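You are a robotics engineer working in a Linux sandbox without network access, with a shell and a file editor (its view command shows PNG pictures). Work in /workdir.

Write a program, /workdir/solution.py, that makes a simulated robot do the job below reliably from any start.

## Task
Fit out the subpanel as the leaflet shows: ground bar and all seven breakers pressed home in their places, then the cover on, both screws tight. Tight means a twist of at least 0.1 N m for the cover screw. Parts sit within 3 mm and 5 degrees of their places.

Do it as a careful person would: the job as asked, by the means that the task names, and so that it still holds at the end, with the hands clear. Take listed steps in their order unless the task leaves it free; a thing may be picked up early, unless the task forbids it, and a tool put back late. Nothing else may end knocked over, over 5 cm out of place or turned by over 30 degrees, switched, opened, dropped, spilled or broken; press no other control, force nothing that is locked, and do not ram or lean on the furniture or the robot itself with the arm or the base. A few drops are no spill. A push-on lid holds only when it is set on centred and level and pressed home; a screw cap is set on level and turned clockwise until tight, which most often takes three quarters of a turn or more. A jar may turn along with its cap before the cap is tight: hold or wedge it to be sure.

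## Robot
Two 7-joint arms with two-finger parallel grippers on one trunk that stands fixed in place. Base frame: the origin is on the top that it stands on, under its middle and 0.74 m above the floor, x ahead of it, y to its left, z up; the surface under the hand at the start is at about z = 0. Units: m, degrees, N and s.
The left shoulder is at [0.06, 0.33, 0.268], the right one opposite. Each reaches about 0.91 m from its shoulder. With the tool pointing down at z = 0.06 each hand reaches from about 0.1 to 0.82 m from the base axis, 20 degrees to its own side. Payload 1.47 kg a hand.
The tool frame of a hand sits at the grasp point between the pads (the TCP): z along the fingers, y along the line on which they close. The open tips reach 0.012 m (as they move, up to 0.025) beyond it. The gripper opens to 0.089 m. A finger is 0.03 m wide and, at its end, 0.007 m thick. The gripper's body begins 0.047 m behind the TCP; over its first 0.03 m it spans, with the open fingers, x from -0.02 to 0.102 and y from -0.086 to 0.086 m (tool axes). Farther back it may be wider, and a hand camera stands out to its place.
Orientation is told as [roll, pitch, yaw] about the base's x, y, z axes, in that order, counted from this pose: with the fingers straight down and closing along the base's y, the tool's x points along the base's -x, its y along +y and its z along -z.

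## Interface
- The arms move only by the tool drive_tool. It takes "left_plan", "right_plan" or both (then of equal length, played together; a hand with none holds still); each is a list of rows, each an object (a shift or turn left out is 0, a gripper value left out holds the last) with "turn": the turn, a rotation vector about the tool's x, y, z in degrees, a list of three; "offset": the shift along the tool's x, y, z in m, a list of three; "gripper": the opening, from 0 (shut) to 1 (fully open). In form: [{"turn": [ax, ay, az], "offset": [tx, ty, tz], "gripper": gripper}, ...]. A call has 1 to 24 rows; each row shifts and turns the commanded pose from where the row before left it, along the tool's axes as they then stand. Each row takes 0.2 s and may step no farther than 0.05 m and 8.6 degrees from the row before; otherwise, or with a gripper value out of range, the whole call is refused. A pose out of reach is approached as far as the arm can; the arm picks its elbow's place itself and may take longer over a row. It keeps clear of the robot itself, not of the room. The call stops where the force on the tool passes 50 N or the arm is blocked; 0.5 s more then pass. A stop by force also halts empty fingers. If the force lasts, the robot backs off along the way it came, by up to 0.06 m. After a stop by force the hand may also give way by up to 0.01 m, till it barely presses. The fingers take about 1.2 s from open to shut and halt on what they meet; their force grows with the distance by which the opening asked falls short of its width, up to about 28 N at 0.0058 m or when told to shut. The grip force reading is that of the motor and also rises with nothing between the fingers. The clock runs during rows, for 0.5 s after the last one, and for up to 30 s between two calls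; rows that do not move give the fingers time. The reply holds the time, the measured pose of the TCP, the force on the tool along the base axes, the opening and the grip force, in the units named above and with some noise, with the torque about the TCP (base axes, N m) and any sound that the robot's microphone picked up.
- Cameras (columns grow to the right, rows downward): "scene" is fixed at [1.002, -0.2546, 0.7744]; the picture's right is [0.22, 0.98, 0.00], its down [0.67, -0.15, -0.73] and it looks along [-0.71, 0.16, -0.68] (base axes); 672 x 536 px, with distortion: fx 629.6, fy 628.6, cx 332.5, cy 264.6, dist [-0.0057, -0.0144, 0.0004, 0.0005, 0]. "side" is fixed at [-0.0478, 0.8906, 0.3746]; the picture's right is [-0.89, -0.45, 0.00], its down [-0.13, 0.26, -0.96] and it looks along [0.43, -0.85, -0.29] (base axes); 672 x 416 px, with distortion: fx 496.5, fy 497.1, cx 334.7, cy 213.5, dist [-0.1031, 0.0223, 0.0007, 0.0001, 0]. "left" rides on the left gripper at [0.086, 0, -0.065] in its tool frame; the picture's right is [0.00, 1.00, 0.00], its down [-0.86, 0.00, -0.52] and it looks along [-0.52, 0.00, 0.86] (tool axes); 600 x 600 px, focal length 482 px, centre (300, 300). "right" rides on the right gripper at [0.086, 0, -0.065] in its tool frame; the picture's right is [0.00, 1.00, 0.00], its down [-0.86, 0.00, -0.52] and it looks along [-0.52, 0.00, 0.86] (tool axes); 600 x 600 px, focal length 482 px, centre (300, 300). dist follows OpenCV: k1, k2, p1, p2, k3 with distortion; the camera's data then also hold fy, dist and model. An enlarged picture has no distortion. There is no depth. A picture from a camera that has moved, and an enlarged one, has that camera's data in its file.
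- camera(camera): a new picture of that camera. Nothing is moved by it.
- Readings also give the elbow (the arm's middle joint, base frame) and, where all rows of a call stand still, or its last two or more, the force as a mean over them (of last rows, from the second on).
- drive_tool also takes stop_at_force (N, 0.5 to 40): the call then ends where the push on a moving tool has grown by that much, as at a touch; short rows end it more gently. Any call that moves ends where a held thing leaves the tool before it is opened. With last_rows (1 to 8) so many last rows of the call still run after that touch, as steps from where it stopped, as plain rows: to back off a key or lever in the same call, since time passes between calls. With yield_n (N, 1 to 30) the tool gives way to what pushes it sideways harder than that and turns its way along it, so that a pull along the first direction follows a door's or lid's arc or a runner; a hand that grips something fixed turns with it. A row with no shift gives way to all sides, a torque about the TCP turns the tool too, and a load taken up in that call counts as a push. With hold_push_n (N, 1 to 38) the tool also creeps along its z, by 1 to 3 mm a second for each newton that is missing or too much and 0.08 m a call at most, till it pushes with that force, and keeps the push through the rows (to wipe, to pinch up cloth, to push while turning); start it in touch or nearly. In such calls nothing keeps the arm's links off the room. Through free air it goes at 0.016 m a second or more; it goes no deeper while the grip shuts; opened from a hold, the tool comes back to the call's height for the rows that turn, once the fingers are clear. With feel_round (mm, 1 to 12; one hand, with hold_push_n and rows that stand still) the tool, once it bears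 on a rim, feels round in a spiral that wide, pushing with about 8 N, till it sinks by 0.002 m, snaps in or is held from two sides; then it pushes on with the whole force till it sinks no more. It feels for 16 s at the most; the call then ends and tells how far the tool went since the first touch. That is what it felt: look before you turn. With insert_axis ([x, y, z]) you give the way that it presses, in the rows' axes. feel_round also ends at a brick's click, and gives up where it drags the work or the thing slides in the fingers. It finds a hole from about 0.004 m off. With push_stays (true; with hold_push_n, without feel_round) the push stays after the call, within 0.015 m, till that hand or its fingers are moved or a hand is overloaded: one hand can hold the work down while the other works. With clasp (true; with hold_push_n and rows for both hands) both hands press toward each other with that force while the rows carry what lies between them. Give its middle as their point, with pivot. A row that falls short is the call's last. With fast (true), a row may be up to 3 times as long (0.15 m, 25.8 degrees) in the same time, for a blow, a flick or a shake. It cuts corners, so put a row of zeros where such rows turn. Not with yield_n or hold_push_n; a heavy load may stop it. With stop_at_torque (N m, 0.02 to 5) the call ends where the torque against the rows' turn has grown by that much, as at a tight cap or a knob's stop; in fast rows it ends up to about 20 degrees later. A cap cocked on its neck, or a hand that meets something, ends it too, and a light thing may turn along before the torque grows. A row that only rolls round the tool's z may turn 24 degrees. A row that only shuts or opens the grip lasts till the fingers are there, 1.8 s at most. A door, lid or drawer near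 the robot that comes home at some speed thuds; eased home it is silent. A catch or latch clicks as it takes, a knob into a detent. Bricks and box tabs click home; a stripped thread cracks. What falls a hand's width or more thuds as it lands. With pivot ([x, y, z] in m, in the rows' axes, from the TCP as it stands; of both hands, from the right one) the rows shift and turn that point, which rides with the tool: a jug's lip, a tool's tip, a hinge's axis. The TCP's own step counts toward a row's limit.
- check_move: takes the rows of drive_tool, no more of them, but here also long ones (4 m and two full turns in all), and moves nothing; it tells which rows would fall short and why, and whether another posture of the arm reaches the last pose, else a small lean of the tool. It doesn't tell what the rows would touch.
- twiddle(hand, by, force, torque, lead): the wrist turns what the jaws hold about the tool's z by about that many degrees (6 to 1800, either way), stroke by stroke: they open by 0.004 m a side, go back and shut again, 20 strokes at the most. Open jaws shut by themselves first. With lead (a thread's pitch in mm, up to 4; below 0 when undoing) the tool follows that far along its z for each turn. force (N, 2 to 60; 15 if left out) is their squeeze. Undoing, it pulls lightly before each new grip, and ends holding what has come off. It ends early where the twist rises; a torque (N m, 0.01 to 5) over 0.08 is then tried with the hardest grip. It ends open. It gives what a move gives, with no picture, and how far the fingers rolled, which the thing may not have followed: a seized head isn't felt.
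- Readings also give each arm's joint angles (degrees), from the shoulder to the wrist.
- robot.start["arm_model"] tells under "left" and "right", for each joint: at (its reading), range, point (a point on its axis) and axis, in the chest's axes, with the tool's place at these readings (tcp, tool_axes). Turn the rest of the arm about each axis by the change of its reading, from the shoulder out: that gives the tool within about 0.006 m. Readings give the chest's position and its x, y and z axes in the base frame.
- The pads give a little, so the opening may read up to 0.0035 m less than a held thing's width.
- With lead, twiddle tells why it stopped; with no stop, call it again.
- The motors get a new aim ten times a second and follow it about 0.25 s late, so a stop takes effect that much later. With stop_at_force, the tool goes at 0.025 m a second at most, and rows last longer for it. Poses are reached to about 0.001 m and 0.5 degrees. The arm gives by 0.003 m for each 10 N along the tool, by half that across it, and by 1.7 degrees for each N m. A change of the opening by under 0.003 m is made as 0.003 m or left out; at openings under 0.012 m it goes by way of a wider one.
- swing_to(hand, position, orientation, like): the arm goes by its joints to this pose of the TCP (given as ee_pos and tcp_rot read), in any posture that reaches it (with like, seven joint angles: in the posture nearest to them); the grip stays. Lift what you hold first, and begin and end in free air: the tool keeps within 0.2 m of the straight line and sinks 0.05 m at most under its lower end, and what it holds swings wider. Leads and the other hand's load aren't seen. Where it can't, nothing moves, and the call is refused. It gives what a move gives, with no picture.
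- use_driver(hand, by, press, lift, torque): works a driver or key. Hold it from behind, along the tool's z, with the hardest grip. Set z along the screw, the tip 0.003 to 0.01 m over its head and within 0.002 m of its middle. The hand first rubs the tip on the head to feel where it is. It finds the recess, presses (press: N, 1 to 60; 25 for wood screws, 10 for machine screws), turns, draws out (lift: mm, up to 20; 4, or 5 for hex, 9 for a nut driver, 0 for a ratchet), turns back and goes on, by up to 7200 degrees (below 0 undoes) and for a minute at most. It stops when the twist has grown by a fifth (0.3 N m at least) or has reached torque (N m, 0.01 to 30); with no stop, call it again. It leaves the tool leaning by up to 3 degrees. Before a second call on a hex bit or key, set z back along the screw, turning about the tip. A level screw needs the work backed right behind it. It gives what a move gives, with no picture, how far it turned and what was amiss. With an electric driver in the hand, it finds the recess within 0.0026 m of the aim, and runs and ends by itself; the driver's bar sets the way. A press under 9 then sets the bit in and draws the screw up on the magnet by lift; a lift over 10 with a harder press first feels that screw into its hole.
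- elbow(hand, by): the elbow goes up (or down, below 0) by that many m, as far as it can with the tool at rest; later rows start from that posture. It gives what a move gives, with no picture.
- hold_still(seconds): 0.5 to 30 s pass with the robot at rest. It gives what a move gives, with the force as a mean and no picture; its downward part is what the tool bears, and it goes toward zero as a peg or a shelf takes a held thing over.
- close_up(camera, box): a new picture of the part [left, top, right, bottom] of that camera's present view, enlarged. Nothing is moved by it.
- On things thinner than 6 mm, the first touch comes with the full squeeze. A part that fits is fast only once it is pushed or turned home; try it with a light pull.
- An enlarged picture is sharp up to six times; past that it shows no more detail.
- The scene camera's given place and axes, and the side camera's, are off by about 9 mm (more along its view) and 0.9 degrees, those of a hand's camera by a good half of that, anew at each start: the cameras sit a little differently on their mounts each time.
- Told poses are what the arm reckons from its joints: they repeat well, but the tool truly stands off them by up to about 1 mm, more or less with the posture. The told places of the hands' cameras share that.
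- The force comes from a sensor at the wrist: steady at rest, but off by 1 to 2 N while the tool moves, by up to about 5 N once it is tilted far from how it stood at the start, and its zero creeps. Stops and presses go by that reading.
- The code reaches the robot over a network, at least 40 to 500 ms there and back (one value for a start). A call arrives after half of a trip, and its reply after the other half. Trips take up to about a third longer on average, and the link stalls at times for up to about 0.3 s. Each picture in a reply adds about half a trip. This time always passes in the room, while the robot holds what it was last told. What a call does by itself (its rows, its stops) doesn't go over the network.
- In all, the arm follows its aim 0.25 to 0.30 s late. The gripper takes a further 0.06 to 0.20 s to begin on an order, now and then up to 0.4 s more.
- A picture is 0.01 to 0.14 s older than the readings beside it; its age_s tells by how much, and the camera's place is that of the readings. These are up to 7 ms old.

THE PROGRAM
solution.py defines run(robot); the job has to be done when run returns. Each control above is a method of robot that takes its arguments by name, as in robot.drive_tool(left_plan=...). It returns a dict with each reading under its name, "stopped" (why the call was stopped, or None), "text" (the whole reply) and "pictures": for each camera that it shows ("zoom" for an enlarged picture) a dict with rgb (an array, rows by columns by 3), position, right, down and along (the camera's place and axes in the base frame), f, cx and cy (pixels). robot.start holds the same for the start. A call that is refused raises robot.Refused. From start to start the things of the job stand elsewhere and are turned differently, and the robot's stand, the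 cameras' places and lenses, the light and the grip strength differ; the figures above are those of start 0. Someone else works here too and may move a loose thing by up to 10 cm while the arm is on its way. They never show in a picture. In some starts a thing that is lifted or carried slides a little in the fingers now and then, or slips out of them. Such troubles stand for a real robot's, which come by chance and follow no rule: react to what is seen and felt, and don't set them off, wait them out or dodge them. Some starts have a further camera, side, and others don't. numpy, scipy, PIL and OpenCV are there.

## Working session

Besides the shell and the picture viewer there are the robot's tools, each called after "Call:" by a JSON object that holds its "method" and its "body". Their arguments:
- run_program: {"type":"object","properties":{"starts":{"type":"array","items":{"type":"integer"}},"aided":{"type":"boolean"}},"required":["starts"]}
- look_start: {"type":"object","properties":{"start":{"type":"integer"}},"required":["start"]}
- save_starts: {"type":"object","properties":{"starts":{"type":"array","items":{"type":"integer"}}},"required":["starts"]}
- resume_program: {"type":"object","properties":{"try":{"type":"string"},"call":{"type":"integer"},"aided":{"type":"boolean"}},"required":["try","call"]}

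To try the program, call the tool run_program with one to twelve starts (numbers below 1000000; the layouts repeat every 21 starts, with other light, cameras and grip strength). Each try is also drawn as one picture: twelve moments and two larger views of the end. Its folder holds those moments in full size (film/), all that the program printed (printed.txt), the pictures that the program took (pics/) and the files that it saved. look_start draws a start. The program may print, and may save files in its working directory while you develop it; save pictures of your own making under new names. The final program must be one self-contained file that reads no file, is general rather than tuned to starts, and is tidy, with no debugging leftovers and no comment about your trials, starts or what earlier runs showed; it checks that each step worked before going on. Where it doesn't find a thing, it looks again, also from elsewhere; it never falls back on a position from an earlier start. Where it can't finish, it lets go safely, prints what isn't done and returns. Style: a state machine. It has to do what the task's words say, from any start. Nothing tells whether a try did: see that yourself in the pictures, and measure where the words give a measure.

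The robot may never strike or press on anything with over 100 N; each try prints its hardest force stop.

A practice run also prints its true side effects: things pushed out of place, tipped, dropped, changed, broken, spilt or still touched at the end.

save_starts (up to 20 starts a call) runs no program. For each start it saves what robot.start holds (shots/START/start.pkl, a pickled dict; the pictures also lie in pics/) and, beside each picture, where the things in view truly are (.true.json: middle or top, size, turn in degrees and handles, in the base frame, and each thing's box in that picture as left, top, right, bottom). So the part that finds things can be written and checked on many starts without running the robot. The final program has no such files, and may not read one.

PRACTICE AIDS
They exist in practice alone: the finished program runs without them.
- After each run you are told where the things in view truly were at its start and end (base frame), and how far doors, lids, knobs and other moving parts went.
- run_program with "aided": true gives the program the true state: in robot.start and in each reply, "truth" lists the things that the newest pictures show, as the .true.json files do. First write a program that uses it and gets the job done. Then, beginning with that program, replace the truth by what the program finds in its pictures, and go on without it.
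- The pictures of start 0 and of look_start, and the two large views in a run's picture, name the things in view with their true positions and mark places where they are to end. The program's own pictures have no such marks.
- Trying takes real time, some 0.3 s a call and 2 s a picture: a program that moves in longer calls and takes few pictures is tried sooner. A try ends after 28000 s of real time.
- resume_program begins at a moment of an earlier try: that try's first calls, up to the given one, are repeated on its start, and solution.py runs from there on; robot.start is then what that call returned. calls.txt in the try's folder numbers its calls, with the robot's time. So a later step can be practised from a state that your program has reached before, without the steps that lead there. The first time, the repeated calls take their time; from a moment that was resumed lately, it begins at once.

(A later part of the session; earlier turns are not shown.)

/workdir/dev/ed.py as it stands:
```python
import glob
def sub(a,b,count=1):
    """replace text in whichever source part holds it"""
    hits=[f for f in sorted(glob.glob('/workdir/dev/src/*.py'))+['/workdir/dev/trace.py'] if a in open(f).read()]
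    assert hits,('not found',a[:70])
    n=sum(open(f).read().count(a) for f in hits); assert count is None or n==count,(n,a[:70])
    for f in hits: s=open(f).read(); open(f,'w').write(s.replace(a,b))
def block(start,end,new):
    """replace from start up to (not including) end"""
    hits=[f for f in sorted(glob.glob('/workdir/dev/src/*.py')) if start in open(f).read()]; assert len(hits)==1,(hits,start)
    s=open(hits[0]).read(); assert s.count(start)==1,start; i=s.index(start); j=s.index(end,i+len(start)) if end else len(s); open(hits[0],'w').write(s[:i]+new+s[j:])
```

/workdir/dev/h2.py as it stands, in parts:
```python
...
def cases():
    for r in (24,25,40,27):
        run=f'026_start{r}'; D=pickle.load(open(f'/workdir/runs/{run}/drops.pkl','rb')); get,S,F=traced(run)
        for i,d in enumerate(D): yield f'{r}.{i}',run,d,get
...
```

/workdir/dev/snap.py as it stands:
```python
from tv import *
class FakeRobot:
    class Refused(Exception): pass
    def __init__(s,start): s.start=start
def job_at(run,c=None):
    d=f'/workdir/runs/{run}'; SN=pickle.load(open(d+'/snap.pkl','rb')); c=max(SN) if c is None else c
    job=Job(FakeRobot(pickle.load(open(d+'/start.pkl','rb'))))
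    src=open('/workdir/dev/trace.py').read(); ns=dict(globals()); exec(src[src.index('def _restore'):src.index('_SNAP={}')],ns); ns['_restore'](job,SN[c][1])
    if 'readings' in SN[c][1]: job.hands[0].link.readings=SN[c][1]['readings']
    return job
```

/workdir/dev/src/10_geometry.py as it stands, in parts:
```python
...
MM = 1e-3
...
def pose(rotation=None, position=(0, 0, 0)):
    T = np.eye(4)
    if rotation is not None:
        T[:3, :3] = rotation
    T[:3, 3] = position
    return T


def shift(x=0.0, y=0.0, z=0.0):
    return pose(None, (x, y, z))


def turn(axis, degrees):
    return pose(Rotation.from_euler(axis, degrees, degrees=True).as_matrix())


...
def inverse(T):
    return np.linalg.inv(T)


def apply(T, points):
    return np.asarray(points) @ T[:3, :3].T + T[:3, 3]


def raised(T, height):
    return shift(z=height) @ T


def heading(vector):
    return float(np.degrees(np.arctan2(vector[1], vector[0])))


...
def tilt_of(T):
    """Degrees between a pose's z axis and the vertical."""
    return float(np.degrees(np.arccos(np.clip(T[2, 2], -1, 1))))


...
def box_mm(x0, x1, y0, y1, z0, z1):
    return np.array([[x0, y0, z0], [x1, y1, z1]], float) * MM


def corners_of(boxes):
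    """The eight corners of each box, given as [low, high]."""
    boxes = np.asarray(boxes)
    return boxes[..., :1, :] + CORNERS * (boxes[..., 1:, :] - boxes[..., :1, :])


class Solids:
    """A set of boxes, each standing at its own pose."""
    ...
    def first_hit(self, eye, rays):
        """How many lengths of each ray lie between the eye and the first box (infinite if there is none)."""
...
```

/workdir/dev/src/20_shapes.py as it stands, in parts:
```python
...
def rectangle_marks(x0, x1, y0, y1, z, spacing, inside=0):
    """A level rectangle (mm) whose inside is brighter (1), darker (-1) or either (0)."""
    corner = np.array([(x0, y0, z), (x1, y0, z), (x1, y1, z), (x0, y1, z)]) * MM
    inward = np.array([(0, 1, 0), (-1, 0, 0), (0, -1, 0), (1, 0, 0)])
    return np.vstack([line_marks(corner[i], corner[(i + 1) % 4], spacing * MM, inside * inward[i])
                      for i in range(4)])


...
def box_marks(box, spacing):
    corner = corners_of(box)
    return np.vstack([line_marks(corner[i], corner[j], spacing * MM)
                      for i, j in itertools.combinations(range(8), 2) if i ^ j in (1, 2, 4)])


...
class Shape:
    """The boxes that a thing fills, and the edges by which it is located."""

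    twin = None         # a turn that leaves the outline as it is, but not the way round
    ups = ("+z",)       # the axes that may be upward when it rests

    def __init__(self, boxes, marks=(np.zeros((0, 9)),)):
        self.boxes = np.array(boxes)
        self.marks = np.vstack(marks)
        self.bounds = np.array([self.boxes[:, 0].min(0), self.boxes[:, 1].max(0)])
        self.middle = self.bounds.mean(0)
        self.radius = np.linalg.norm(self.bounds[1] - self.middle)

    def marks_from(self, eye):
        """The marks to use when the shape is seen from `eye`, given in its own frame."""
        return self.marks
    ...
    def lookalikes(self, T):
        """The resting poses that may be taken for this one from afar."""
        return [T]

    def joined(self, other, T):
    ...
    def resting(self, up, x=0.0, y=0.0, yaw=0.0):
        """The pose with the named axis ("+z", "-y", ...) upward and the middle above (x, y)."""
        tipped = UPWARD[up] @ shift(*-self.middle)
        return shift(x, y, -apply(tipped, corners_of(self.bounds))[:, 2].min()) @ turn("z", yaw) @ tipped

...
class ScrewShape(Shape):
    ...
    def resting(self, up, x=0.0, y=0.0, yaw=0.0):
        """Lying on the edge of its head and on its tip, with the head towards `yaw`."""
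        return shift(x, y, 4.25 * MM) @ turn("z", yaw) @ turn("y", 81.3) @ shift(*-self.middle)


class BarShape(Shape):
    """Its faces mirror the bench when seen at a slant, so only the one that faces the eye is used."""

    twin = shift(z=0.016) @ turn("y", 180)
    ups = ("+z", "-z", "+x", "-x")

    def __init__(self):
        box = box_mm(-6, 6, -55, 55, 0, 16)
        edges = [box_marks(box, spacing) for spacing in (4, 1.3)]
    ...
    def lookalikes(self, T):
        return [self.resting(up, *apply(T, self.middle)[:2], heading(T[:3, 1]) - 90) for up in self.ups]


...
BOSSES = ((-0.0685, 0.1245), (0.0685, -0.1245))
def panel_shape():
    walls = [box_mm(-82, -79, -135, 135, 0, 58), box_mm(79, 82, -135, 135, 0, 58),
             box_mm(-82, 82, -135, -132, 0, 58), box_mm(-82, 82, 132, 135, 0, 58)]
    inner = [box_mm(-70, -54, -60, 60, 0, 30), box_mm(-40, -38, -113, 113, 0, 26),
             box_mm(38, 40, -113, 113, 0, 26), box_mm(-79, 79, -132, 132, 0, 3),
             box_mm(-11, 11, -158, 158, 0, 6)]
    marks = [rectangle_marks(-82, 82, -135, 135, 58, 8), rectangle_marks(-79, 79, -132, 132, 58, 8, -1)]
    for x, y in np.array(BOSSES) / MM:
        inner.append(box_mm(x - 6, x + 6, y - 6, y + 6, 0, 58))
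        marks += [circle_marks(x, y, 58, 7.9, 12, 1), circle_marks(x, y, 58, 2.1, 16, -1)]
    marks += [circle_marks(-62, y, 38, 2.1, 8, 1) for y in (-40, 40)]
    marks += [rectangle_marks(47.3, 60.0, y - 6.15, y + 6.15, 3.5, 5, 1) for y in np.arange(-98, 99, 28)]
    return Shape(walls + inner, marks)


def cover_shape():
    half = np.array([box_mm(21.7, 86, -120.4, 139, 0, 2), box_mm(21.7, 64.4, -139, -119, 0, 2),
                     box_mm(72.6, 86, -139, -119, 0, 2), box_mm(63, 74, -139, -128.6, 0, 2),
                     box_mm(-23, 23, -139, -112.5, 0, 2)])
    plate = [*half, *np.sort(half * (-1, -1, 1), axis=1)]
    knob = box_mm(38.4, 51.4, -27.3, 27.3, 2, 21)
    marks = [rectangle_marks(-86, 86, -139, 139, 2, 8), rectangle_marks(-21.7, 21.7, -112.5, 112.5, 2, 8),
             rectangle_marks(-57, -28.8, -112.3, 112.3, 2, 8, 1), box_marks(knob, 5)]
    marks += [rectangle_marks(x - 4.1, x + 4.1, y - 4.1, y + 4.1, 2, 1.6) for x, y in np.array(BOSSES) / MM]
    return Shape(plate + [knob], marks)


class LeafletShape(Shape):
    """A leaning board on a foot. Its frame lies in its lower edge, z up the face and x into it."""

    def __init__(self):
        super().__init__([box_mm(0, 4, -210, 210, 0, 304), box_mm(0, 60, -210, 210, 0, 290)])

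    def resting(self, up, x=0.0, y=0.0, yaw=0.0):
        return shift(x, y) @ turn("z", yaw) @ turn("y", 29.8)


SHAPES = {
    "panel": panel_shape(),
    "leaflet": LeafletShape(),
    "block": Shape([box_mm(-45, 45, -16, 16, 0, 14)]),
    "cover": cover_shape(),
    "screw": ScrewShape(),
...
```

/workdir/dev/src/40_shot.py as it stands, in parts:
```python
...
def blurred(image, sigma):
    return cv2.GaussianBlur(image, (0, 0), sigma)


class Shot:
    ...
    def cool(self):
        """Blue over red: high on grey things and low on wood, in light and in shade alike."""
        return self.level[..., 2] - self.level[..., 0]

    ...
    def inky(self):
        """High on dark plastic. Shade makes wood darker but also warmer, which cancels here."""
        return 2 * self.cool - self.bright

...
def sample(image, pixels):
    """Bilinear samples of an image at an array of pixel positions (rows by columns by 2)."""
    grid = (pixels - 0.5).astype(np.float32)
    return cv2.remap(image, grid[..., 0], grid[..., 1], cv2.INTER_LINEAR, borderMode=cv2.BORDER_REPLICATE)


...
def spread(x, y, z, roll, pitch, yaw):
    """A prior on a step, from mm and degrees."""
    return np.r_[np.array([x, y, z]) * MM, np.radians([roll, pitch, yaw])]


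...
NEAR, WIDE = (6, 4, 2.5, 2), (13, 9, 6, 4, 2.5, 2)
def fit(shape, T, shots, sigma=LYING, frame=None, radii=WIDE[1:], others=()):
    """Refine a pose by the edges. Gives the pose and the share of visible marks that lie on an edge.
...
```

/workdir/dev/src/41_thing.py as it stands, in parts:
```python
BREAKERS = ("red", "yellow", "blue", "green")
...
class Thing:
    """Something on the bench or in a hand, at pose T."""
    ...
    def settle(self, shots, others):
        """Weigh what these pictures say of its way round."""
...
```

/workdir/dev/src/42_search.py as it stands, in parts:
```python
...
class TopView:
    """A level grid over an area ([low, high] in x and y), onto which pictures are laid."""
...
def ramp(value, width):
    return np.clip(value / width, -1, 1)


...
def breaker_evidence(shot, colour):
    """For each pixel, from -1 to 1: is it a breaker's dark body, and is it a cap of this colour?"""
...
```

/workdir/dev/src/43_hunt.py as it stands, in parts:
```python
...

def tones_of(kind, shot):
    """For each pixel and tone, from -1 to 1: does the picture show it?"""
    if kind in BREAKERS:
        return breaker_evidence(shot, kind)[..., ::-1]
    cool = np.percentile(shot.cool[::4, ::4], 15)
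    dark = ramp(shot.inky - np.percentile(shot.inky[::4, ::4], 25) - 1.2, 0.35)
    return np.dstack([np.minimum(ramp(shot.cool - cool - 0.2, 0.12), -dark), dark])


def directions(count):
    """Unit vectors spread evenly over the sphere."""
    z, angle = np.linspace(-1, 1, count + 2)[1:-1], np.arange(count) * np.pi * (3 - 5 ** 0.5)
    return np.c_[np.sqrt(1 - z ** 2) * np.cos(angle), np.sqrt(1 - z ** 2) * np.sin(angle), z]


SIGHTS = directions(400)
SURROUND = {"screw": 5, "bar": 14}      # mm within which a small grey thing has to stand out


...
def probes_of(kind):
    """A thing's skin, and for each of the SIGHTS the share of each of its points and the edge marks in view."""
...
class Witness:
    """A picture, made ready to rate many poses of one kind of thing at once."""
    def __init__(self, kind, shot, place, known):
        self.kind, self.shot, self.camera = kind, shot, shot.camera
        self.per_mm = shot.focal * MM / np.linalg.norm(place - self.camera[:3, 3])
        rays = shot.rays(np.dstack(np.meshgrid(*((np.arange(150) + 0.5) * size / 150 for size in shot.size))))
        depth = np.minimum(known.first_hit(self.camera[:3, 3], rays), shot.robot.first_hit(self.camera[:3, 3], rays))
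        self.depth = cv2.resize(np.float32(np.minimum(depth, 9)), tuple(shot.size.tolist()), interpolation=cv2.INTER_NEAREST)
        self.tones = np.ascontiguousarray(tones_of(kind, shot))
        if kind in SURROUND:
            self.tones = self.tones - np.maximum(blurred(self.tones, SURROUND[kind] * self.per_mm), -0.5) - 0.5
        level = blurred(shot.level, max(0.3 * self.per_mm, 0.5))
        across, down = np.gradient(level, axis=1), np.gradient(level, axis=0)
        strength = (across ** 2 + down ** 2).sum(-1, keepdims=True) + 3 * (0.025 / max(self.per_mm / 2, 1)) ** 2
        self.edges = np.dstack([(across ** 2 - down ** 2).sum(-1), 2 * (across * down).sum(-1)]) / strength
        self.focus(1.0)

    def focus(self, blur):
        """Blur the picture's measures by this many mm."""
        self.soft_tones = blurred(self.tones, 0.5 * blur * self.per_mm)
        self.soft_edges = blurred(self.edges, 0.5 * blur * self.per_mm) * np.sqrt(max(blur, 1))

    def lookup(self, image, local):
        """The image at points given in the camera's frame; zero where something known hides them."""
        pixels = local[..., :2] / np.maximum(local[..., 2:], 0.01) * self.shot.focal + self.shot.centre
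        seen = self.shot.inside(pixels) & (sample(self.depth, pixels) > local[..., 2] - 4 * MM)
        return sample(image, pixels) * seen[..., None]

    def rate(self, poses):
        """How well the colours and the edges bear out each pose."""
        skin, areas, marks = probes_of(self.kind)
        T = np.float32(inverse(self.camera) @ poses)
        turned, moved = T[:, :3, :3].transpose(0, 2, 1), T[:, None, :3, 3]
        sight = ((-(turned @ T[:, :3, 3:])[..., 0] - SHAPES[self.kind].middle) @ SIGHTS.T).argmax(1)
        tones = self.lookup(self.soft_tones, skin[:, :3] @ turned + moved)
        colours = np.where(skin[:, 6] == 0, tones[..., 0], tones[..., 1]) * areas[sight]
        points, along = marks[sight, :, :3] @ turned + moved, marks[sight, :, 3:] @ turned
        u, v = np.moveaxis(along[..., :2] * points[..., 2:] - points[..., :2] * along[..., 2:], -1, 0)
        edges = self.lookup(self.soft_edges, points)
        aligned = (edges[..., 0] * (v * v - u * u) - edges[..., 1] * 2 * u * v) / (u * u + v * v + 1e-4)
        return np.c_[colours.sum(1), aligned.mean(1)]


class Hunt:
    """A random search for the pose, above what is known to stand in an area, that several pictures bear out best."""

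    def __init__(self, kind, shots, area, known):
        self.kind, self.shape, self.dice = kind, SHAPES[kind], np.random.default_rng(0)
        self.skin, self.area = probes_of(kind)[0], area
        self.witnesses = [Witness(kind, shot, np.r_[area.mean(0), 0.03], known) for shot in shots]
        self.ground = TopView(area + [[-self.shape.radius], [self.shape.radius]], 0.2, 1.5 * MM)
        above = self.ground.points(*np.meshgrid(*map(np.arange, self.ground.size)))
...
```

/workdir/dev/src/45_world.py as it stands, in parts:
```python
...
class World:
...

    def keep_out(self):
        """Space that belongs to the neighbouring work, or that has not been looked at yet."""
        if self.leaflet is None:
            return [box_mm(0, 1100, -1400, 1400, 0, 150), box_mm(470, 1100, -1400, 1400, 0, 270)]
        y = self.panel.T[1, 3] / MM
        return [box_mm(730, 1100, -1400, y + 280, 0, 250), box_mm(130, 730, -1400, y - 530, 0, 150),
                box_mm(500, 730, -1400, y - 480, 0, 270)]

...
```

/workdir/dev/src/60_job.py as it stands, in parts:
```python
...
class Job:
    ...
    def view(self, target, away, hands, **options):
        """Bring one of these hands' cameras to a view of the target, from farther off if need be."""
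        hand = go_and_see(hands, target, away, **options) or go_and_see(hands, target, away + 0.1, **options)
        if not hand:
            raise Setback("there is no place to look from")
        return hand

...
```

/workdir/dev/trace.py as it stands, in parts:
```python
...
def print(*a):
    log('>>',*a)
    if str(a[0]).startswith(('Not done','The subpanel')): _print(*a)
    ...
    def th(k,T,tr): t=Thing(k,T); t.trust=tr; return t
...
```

```bash
cd /workdir/dev; cat > e5.py <<'E'
from ed import *
# ---- shapes
sub('''    ups = ("+z",)       # the axes that may be upward when it rests

    def __init__(self, boxes, marks=(np''','''    ups = ("+z",)       # the axes that may be upward when it rests
    steepest = 180      # the greatest tilt at which it may come to lie

    def __init__(self, boxes, marks=(np''')
sub('''        """The resting poses that may be taken for this one from afar."""
        return [T]
''','''        """The poses that may be taken for this one from afar."""
        return [T]

    def plain(self, T):
        """The usual one of the poses that are the same as this one."""
        return T
''')
sub('''        return shift(x, y, 4.25 * MM) @ turn("z", yaw) @ turn("y", 81.3) @ shift(*-self.middle)
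''','''        return shift(x, y, 4.25 * MM) @ turn("z", yaw) @ turn("y", 81.3) @ shift(*-self.middle)

    def plain(self, T):
        return shift(*T[:3, 3]) @ turn("z", heading(T[:3, 2])) @ turn("y", tilt_of(T))

    def settled(self, T):
        """It may also stand on its tip or on its head."""
        (x, y, _), yaw = apply(T, self.middle), heading(T[:3, 2])
        standing = [shift(x, y, z) @ turn("z", yaw) @ turn("y", tilt) for z, tilt in ((0, 0), (0.024, 180))]
        return min([self.resting("+z", x, y, yaw), *standing], key=lambda rest: abs(tilt_of(rest) - tilt_of(T)))
''')
sub('''        return [self.resting(up, *apply(T, self.middle)[:2], heading(T[:3, 1]) - 90) for up in self.ups]
''','''        rolled = [T @ shift(*self.middle) @ turn("y", roll) @ shift(*-self.middle) for roll in (0, 90, 180, 270)]
        lowest = [apply(pose_, corners_of(self.bounds))[:, 2].min() for pose_ in rolled]
        return [raised(pose_, lowest[0] - z) for pose_, z in zip(rolled, lowest)]
'''.replace('pose_','other'))
block('def cover_shape():','class LeafletShape','''class CoverShape(Shape):
    """A plate with a window and two holes, a label on one side and a knob on the other."""

    steepest = 50

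    def __init__(self):
        half = np.array([box_mm(21.7, 86, -120.4, 139, 0, 2), box_mm(21.7, 64.4, -139, -119, 0, 2),
                         box_mm(72.6, 86, -139, -119, 0, 2), box_mm(63, 74, -139, -128.6, 0, 2),
                         box_mm(-23, 23, -139, -112.5, 0, 2)])
        knob = box_mm(38.4, 51.4, -27.3, 27.3, 2, 21)
        marks = [rectangle_marks(-86, 86, -139, 139, 2, 8), rectangle_marks(-21.7, 21.7, -112.5, 112.5, 2, 8),
                 rectangle_marks(-57, -28.8, -112.3, 112.3, 2, 8, 1), box_marks(knob, 5)]
        marks += [rectangle_marks(x - 4.1, x + 4.1, y - 4.1, y + 4.1, 2, 1.6) for x, y in np.array(BOSSES) / MM]
        super().__init__([*half, *np.sort(half * (-1, -1, 1), axis=1), knob], marks)

    def lookalikes(self, T):
        return [T, T @ turn("z", 180)]


''')
sub('"cover": cover_shape()','"cover": CoverShape()')
sub('''             box_mm(-11, 11, -158, 158, 0, 6)]
''','''             box_mm(-11, 11, -158, 158, 0, 6), box_mm(-40, 40, -113, 113, 0, 11)]
    inner += [box_mm(11, 25, y - 1, y + 1, 0, 25) for y in range(-98, 99, 28)]
''')
# ---- hunt
block('def tones_of(kind, shot):','def directions','''def tones_of(kind, shot, per_mm):
    """For each pixel and tone, from -1 to 1: does the picture show it?"""
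    if kind in BREAKERS:
        return breaker_evidence(shot, kind)[..., ::-1]
    dark = ramp(shot.inky - np.percentile(shot.inky[::4, ::4], 25) - 1.2, 0.35)
    grey = np.minimum(ramp(shot.cool - np.percentile(shot.cool[::4, ::4], 15) - 0.2, 0.12), -dark)

    def standing_out(measure, within):
        return measure - np.maximum(blurred(measure, within * per_mm), -0.5) - 0.5

    if kind == "bar":
        grey = standing_out(grey, 14)
    elif kind == "screw":       # on the grey cover, only its glints give it away
        glints = blurred(np.abs(blurred(shot.bright, 0.3 * per_mm) - blurred(shot.bright, 1.2 * per_mm)), per_mm)
        on_grey = blurred(grey, 8 * per_mm) > 0.2
        grey = np.where(on_grey, standing_out(ramp(glints - 0.025, 0.015), 5), standing_out(grey, 5))
    return np.dstack([grey, dark])


''')
sub('''        self.tones = np.ascontiguousarray(tones_of(kind, shot))
        if kind in SURROUND:
            self.tones = self.tones - np.maximum(blurred(self.tones, SURROUND[kind] * self.per_mm), -0.5) - 0.5
''','''        self.tones = np.ascontiguousarray(tones_of(kind, shot, self.per_mm), np.float32)
''')
sub('''SURROUND = {"screw": 5, "bar": 14}      # mm within which a small grey thing has to stand out
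''','')
sub('''        self.soft_edges = blurred(self.edges, 0.5 * blur * self.per_mm) * np.sqrt(max(blur, 1))
''','''        edges = blurred(self.edges, 0.5 * blur * self.per_mm) * np.sqrt(max(blur, 1))
        self.soft_edges = np.dstack([edges, np.ones_like(edges[..., 0])]).astype(np.float32)
''')
sub('''        """How well the colours and the edges bear out each pose."""''','''        """For each pose: how well the colours bear it out, how well the edges do, and how much of it is in view."""''')
sub("return np.c_[colours.sum(1), aligned.mean(1)]","return np.c_[colours.sum(1), aligned.mean(1), edges[..., 2].mean(1)]")
block('class Hunt:',None,'''LEAST_RATING = {"screw": (0.0, 0.36), "bar": (-0.3, 0.55), "cover": (0.0, 0.5)}        # of colours and of edges
FLAT = np.array((1, 1, 0, 0, 0, 1))     # the steps that leave a thing lying as it does


class Hunt:
    """A random search of an area for the pose of a thing that several pictures bear out best."""

    def __init__(self, kind, shots, area, robot, things):
        self.kind, self.shape, self.dice = kind, SHAPES[kind], np.random.default_rng(0)
        self.skin, self.area, self.shots, self.others = probes_of(kind)[0], area, shots, robot + things
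        self.witnesses = [Witness(kind, shot, np.r_[area.mean(0), 0.03], Solids(self.others)) for shot in shots]
        self.ground = TopView(area + [[-self.shape.radius], [self.shape.radius]], 1.0, 1.5 * MM)
        above = self.ground.points(*np.meshgrid(*map(np.arange, self.ground.size)))
        self.heights = np.float32(np.maximum(1 - Solids(things).first_hit(above, np.broadcast_to((0, 0, -1), above.shape)), 0))

    def level_under(self, points):
        """The height of the bench, or of what is known to stand on it."""
        return sample(self.heights, (points[..., :2] - self.ground.origin[:2]) / self.ground.cell + 0.5)

    def rate(self, poses):
        points = self.skin[:, :3] @ poses[:, :3, :3].transpose(0, 2, 1) + poses[:, None, :3, 3]
        sunk = np.clip((self.level_under(points) - points[..., 2]) / (4 * MM) - 0.5, 0, 1).mean(1)
        return np.mean([witness.rate(poses)[:, :2].sum(1) for witness in self.witnesses], axis=0) - 3 * sunk

    def telling_points(self, poses):
        """For each pose, the way from its origin to some point of the telling colour."""
        return np.einsum("nij,nj->ni", poses[:, :3, :3], self.dice.choice(self.skin[self.skin[:, 6] == 0, :3], len(poses)))

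    def anyhow(self, count=20000):
        """Poses, turned at random, that have a point of the telling colour where most pictures show that."""
        places = self.dice.uniform(np.r_[self.area[0], 0], np.r_[self.area[1], 0.05], (400, 1000, 3))
        places[..., 2] *= min(self.shape.radius / 0.03, 2.0)
        places[..., 2] += self.level_under(places)
        votes = np.mean([witness.lookup(witness.tones, apply(inverse(witness.camera), places))[..., 0]
                         for witness in self.witnesses], axis=0)
        chance = np.exp(7 * votes.ravel().astype(float))
        angles = self.dice.uniform((0, np.cos(np.radians(self.shape.steepest)), 0), (2 * np.pi, 1, 2 * np.pi), (count, 3))
        angles[:, 1] = np.arccos(angles[:, 1])
        poses = np.tile(np.eye(4), (count, 1, 1))
        poses[:, :3, :3] = Rotation.from_euler("ZYZ", angles).as_matrix()
        poses[:, :3, 3] = self.dice.choice(places.reshape(-1, 3), count, p=chance / chance.sum()) - self.telling_points(poses)
        return poses

    def climb(self, poses, free=1):
        """Let the poses take random steps uphill, ever fewer of them on ever sharper pictures. Gives the best."""
        size = min(self.shape.radius / 0.05, 1.5)
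        for count, blur, rounds in ((600, 8, 12), (250, 4, 25), (80, 2, 50), (25, 1, 80)):
            for witness in self.witnesses:
                witness.focus(blur * size)
            scores = np.concatenate([self.rate(poses[k:k + 2000]) for k in range(0, len(poses), 2000)])
            best = np.argsort(-scores)[:count]
            poses, scores, count = poses[best], scores[best], len(best)
            for _ in range(rounds):
                steps = self.dice.normal(size=(count, 6)) * self.dice.uniform(0.1, 1, (count, 1)) ** 2 * free * blur * size * MM
                pivots, tried = self.telling_points(poses), poses.copy()
                spins = Rotation.from_rotvec(3 * steps[:, 3:] / self.shape.radius).as_matrix()
                tried[:, :3, :3] = spins @ poses[:, :3, :3]
                tried[:, :3, 3] += 1.5 * steps[:, :3] + pivots - np.einsum("nij,nj->ni", spins, pivots)
                rated = self.rate(tried)
                better = rated > scores
                poses[better], scores[better] = tried[better], rated[better]
        return self.shape.plain(poses[scores.argmax()])

    def polish(self, T, free=1):
        """The best pose near this one, or None if the pictures don't bear that out."""
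        T = self.climb(np.repeat(self.shape.lookalikes(T) if free is not FLAT else [T], 20, axis=0), free)
        if self.kind != "screw":
            sigma = spread(4, 4, 4, 5, 5, 5) * np.maximum(free, 0.01)
            T = fit(self.shape, T, self.shots, sigma, radii=WIDE if self.kind == "cover" else NEAR, others=self.others)[0]
        for witness in self.witnesses:
            witness.focus(min(self.shape.radius / 0.05, 1.0))
        *ratings, views = sum(witness.rate(T[None])[0] for witness in self.witnesses)
        borne_out = (np.divide(ratings, max(views, 0.1)) > LEAST_RATING.get(self.kind, (0.4, 0.5))).all()
        return T if borne_out and views > 0.4 * min(len(self.shots), 3) else None

    def find(self):
        """The thing, or None. If it nearly rests on something level, it is taken to do so."""
        T = self.polish(self.climb(self.anyhow()))
        if T is None:
            return None
        thing = Thing(self.kind, T)
        rest = raised(self.shape.settled(T), float(self.level_under(apply(T, self.skin[None, :, :3])).max()))
        if np.abs(apply(rest, self.skin[:, :3]) - apply(T, self.skin[:, :3])).max() < 1.9 * MM:
            thing.T = rest
        thing.settle(self.shots, self.others)
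        return thing


''')
sub('''    def keep_out(self):''','''    def hunt(self, kind, shots, place, reach, without=None, more=()):
        """A search of these pictures for a thing that lies within reach of the place."""
        things = [thing.solid for thing in self.things() if thing is not without]
        return Hunt(kind, shots, place[:2] + [[-reach], [reach]], self.robot, things + list(more))

    def keep_out(self):''')
E
python e5.py; cat > h3.py <<'E'
from h2 import *
def rating(H,T):
    for w in H.witnesses: w.focus(min(H.shape.radius/.05,1))
    *r,v=sum(w.rate(T[None])[0] for w in H.witnesses); return np.r_[np.divide(r,max(v,.1)),v].round(2)
for k in list(SHAPES): LEAST_RATING[k]=(-9,-9)
for tag,run,d,get in cases():
    if sys.argv[2:] and tag not in sys.argv[2:]: continue
    job=job_at(run,d['snap']); W=job.world; k=d['kind']; sh=SHAPES[k]; line=f'{tag} {k}'
    if sys.argv[1]=='pos':
      for mode in('near','far'):
        shots=[get(c)[0] for c in d[mode]][:3]; t0=time.time()
        H=W.hunt(k,shots,d['truth']+(.01 if mode=='near' else .05),.06 if mode=='near' else .16); th=H.find()
        line+=f" |{mode} "+(f"err {np.linalg.norm(th.middle-d['truth'])*1000:.1f} tilt {tilt_of(th.T):.1f} {rating(H,th.T)} {time.time()-t0:.0f}s" if th else 'None')
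    else:
      for mode in('near','far'):
        shots=[get(c)[0] for c in d[mode]][:3]; line+=f' |{mode}'
        for kk in ('screw','bar','blue' if k!='blue' else 'red','cover'):
            if kk==k or (kk=='cover' and mode=='near'): continue
            H=W.hunt(kk,shots,d['truth'] if mode=='near' else d['place'],.06 if mode=='near' else .16); th=H.find()
            line+=f" {kk} "+(f"{rating(H,th.T)}" if th else 'None')
    print(line,flush=True)
E
python h3.py pos & python h3.py neg > /tmp/neg.txt; wait; cat /tmp/neg.txt
```

```text
24.0 bar |near err 0.8 tilt 84.0 [0.05 0.76 3.  ] 7s |far err 0.7 tilt 87.2 [0.34 0.88 3.  ] 7s
24.1 red |near err 0.6 tilt 118.2 [0.89 0.71 2.72] 6s |far err 231.8 tilt 134.4 [0.61 0.26 3.  ] 7s
24.2 yellow |near err 0.8 tilt 90.0 [1.2  0.78 3.  ] 6s |far err 0.9 tilt 90.0 [1.24 0.72 3.  ] 5s
24.3 yellow |near err 1.0 tilt 157.9 [0.58 0.72 3.  ] 6s |far err 183.3 tilt 135.0 [0.63 0.37 2.61] 6s
25.0 bar |near err 0.9 tilt 90.0 [0.5  0.85 3.  ] 7s |far err 0.8 tilt 90.0 [0.44 0.82 2.38] 7s
25.1 red |near err 0.7 tilt 134.1 [0.78 0.69 3.  ] 7s |far err 0.8 tilt 134.1 [0.8  0.72 3.  ] 7s
25.2 yellow |near err 1.4 tilt 90.0 [1.13 0.75 3.  ] 6s |far err 1.2 tilt 90.0 [1.18 0.73 2.76] 8s
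25.3 yellow |near err 1.1 tilt 119.8 [1.   0.75 3.  ] 7s |far err 0.7 tilt 119.2 [0.99 0.73 3.  ] 5s
40.0 cover |near err 0.9 tilt 17.9 [0.24 0.84 2.92] 9s |far err 0.5 tilt 18.0 [0.3  0.81 2.37] 10s
27.0 screw |near err 1.1 tilt 81.3 [0.21 0.42 3.  ] 5s |far err 2.3 tilt 80.4 [0.14 0.5  2.6 ] 5s
27.1 screw |near err 0.5 tilt 81.3 [0.29 0.41 3.  ] 5s |far err 126.9 tilt 81.3 [0.14 0.51 2.28] 4s
24.0 bar |near screw [0.1  0.32 3.  ] blue [0.42 0.37 2.98] |far screw [0.04 0.24 3.  ] blue [0.53 0.33 2.94] cover None
24.1 red |near screw None bar [0.01 0.4  1.58] blue [0.79 0.23 2.37] |far screw [0.21 0.44 2.5 ] bar [0.41 0.86 3.  ] blue [0.48 0.38 3.  ] cover None
24.2 yellow |near screw [0.21 0.26 3.  ] bar [-0.05  0.24  2.28] blue [0.32 0.78 3.  ] |far screw [0.25 0.43 2.96] bar [0.13 0.39 2.14] blue [1.05 0.4  1.3 ] cover [0.83 0.71 2.93]
24.3 yellow |near screw [0.15 0.34 3.  ] bar [-0.12  0.25  3.  ] blue [0.45 0.72 3.  ] |far screw [-0.06  0.19  3.  ] bar [0.3  0.88 3.  ] blue [0.59 0.4  2.71] cover None
25.0 bar |near screw [0.2  0.26 3.  ] blue [0.9  0.44 1.74] |far screw [0.04 0.29 2.8 ] blue [0.49 0.39 2.91] cover None
25.1 red |near screw [0.1  0.28 2.83] bar [0.46 0.68 2.48] blue [0.48 0.57 2.93] |far screw [0.18 0.44 2.  ] bar [0.05 0.25 2.88] blue [0.47 0.22 2.98] cover [-0.06  0.59  1.76]
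25.2 yellow |near screw [0.09 0.36 3.  ] bar [-0.13  0.28  2.28] blue [0.41 0.75 3.  ] |far screw [0.24 0.17 3.  ] bar [0.19 0.87 1.39] blue [0.43 0.41 2.77] cover [0.73 0.72 2.97]
25.3 yellow |near screw [0.07 0.32 2.83] bar [0.01 0.37 2.98] blue [0.46 0.75 3.  ] |far screw [0.25 0.24 2.71] bar [0.47 0.82 2.34] blue [0.47 0.36 2.99] cover None
40.0 cover |near screw [-0.12  0.39  3.  ] bar [0.11 0.68 3.  ] blue [0.25 0.29 2.94] |far screw [0.1  0.43 2.  ] bar [-0.07  0.59  2.88] blue [0.52 0.27 2.99]
27.0 screw |near bar [0.06 0.25 3.  ] blue [0.15 0.4  2.89] |far bar [0.24 0.17 2.38] blue [0.09 0.4  3.  ] cover [1.2  0.87 2.63]
27.1 screw |near bar None blue [0.38 0.13 1.43] |far bar [0.2  0.28 2.02] blue [0.28 0.07 2.96] cover [1.28 0.86 2.68]
```

```bash
cd /workdir; wc -l dev/src/*.py
```

```text
   157 dev/src/10_geometry.py
   273 dev/src/20_shapes.py
   117 dev/src/30_arm.py
   214 dev/src/40_shot.py
    32 dev/src/41_thing.py
   211 dev/src/42_search.py
   214 dev/src/43_hunt.py
    58 dev/src/45_world.py
   124 dev/src/48_grasps.py
   104 dev/src/50_hand.py
   174 dev/src/55_mover.py
   129 dev/src/56_worker.py
   143 dev/src/58_plans.py
    62 dev/src/59_survey.py
   499 dev/src/60_job.py
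  2511 total
```

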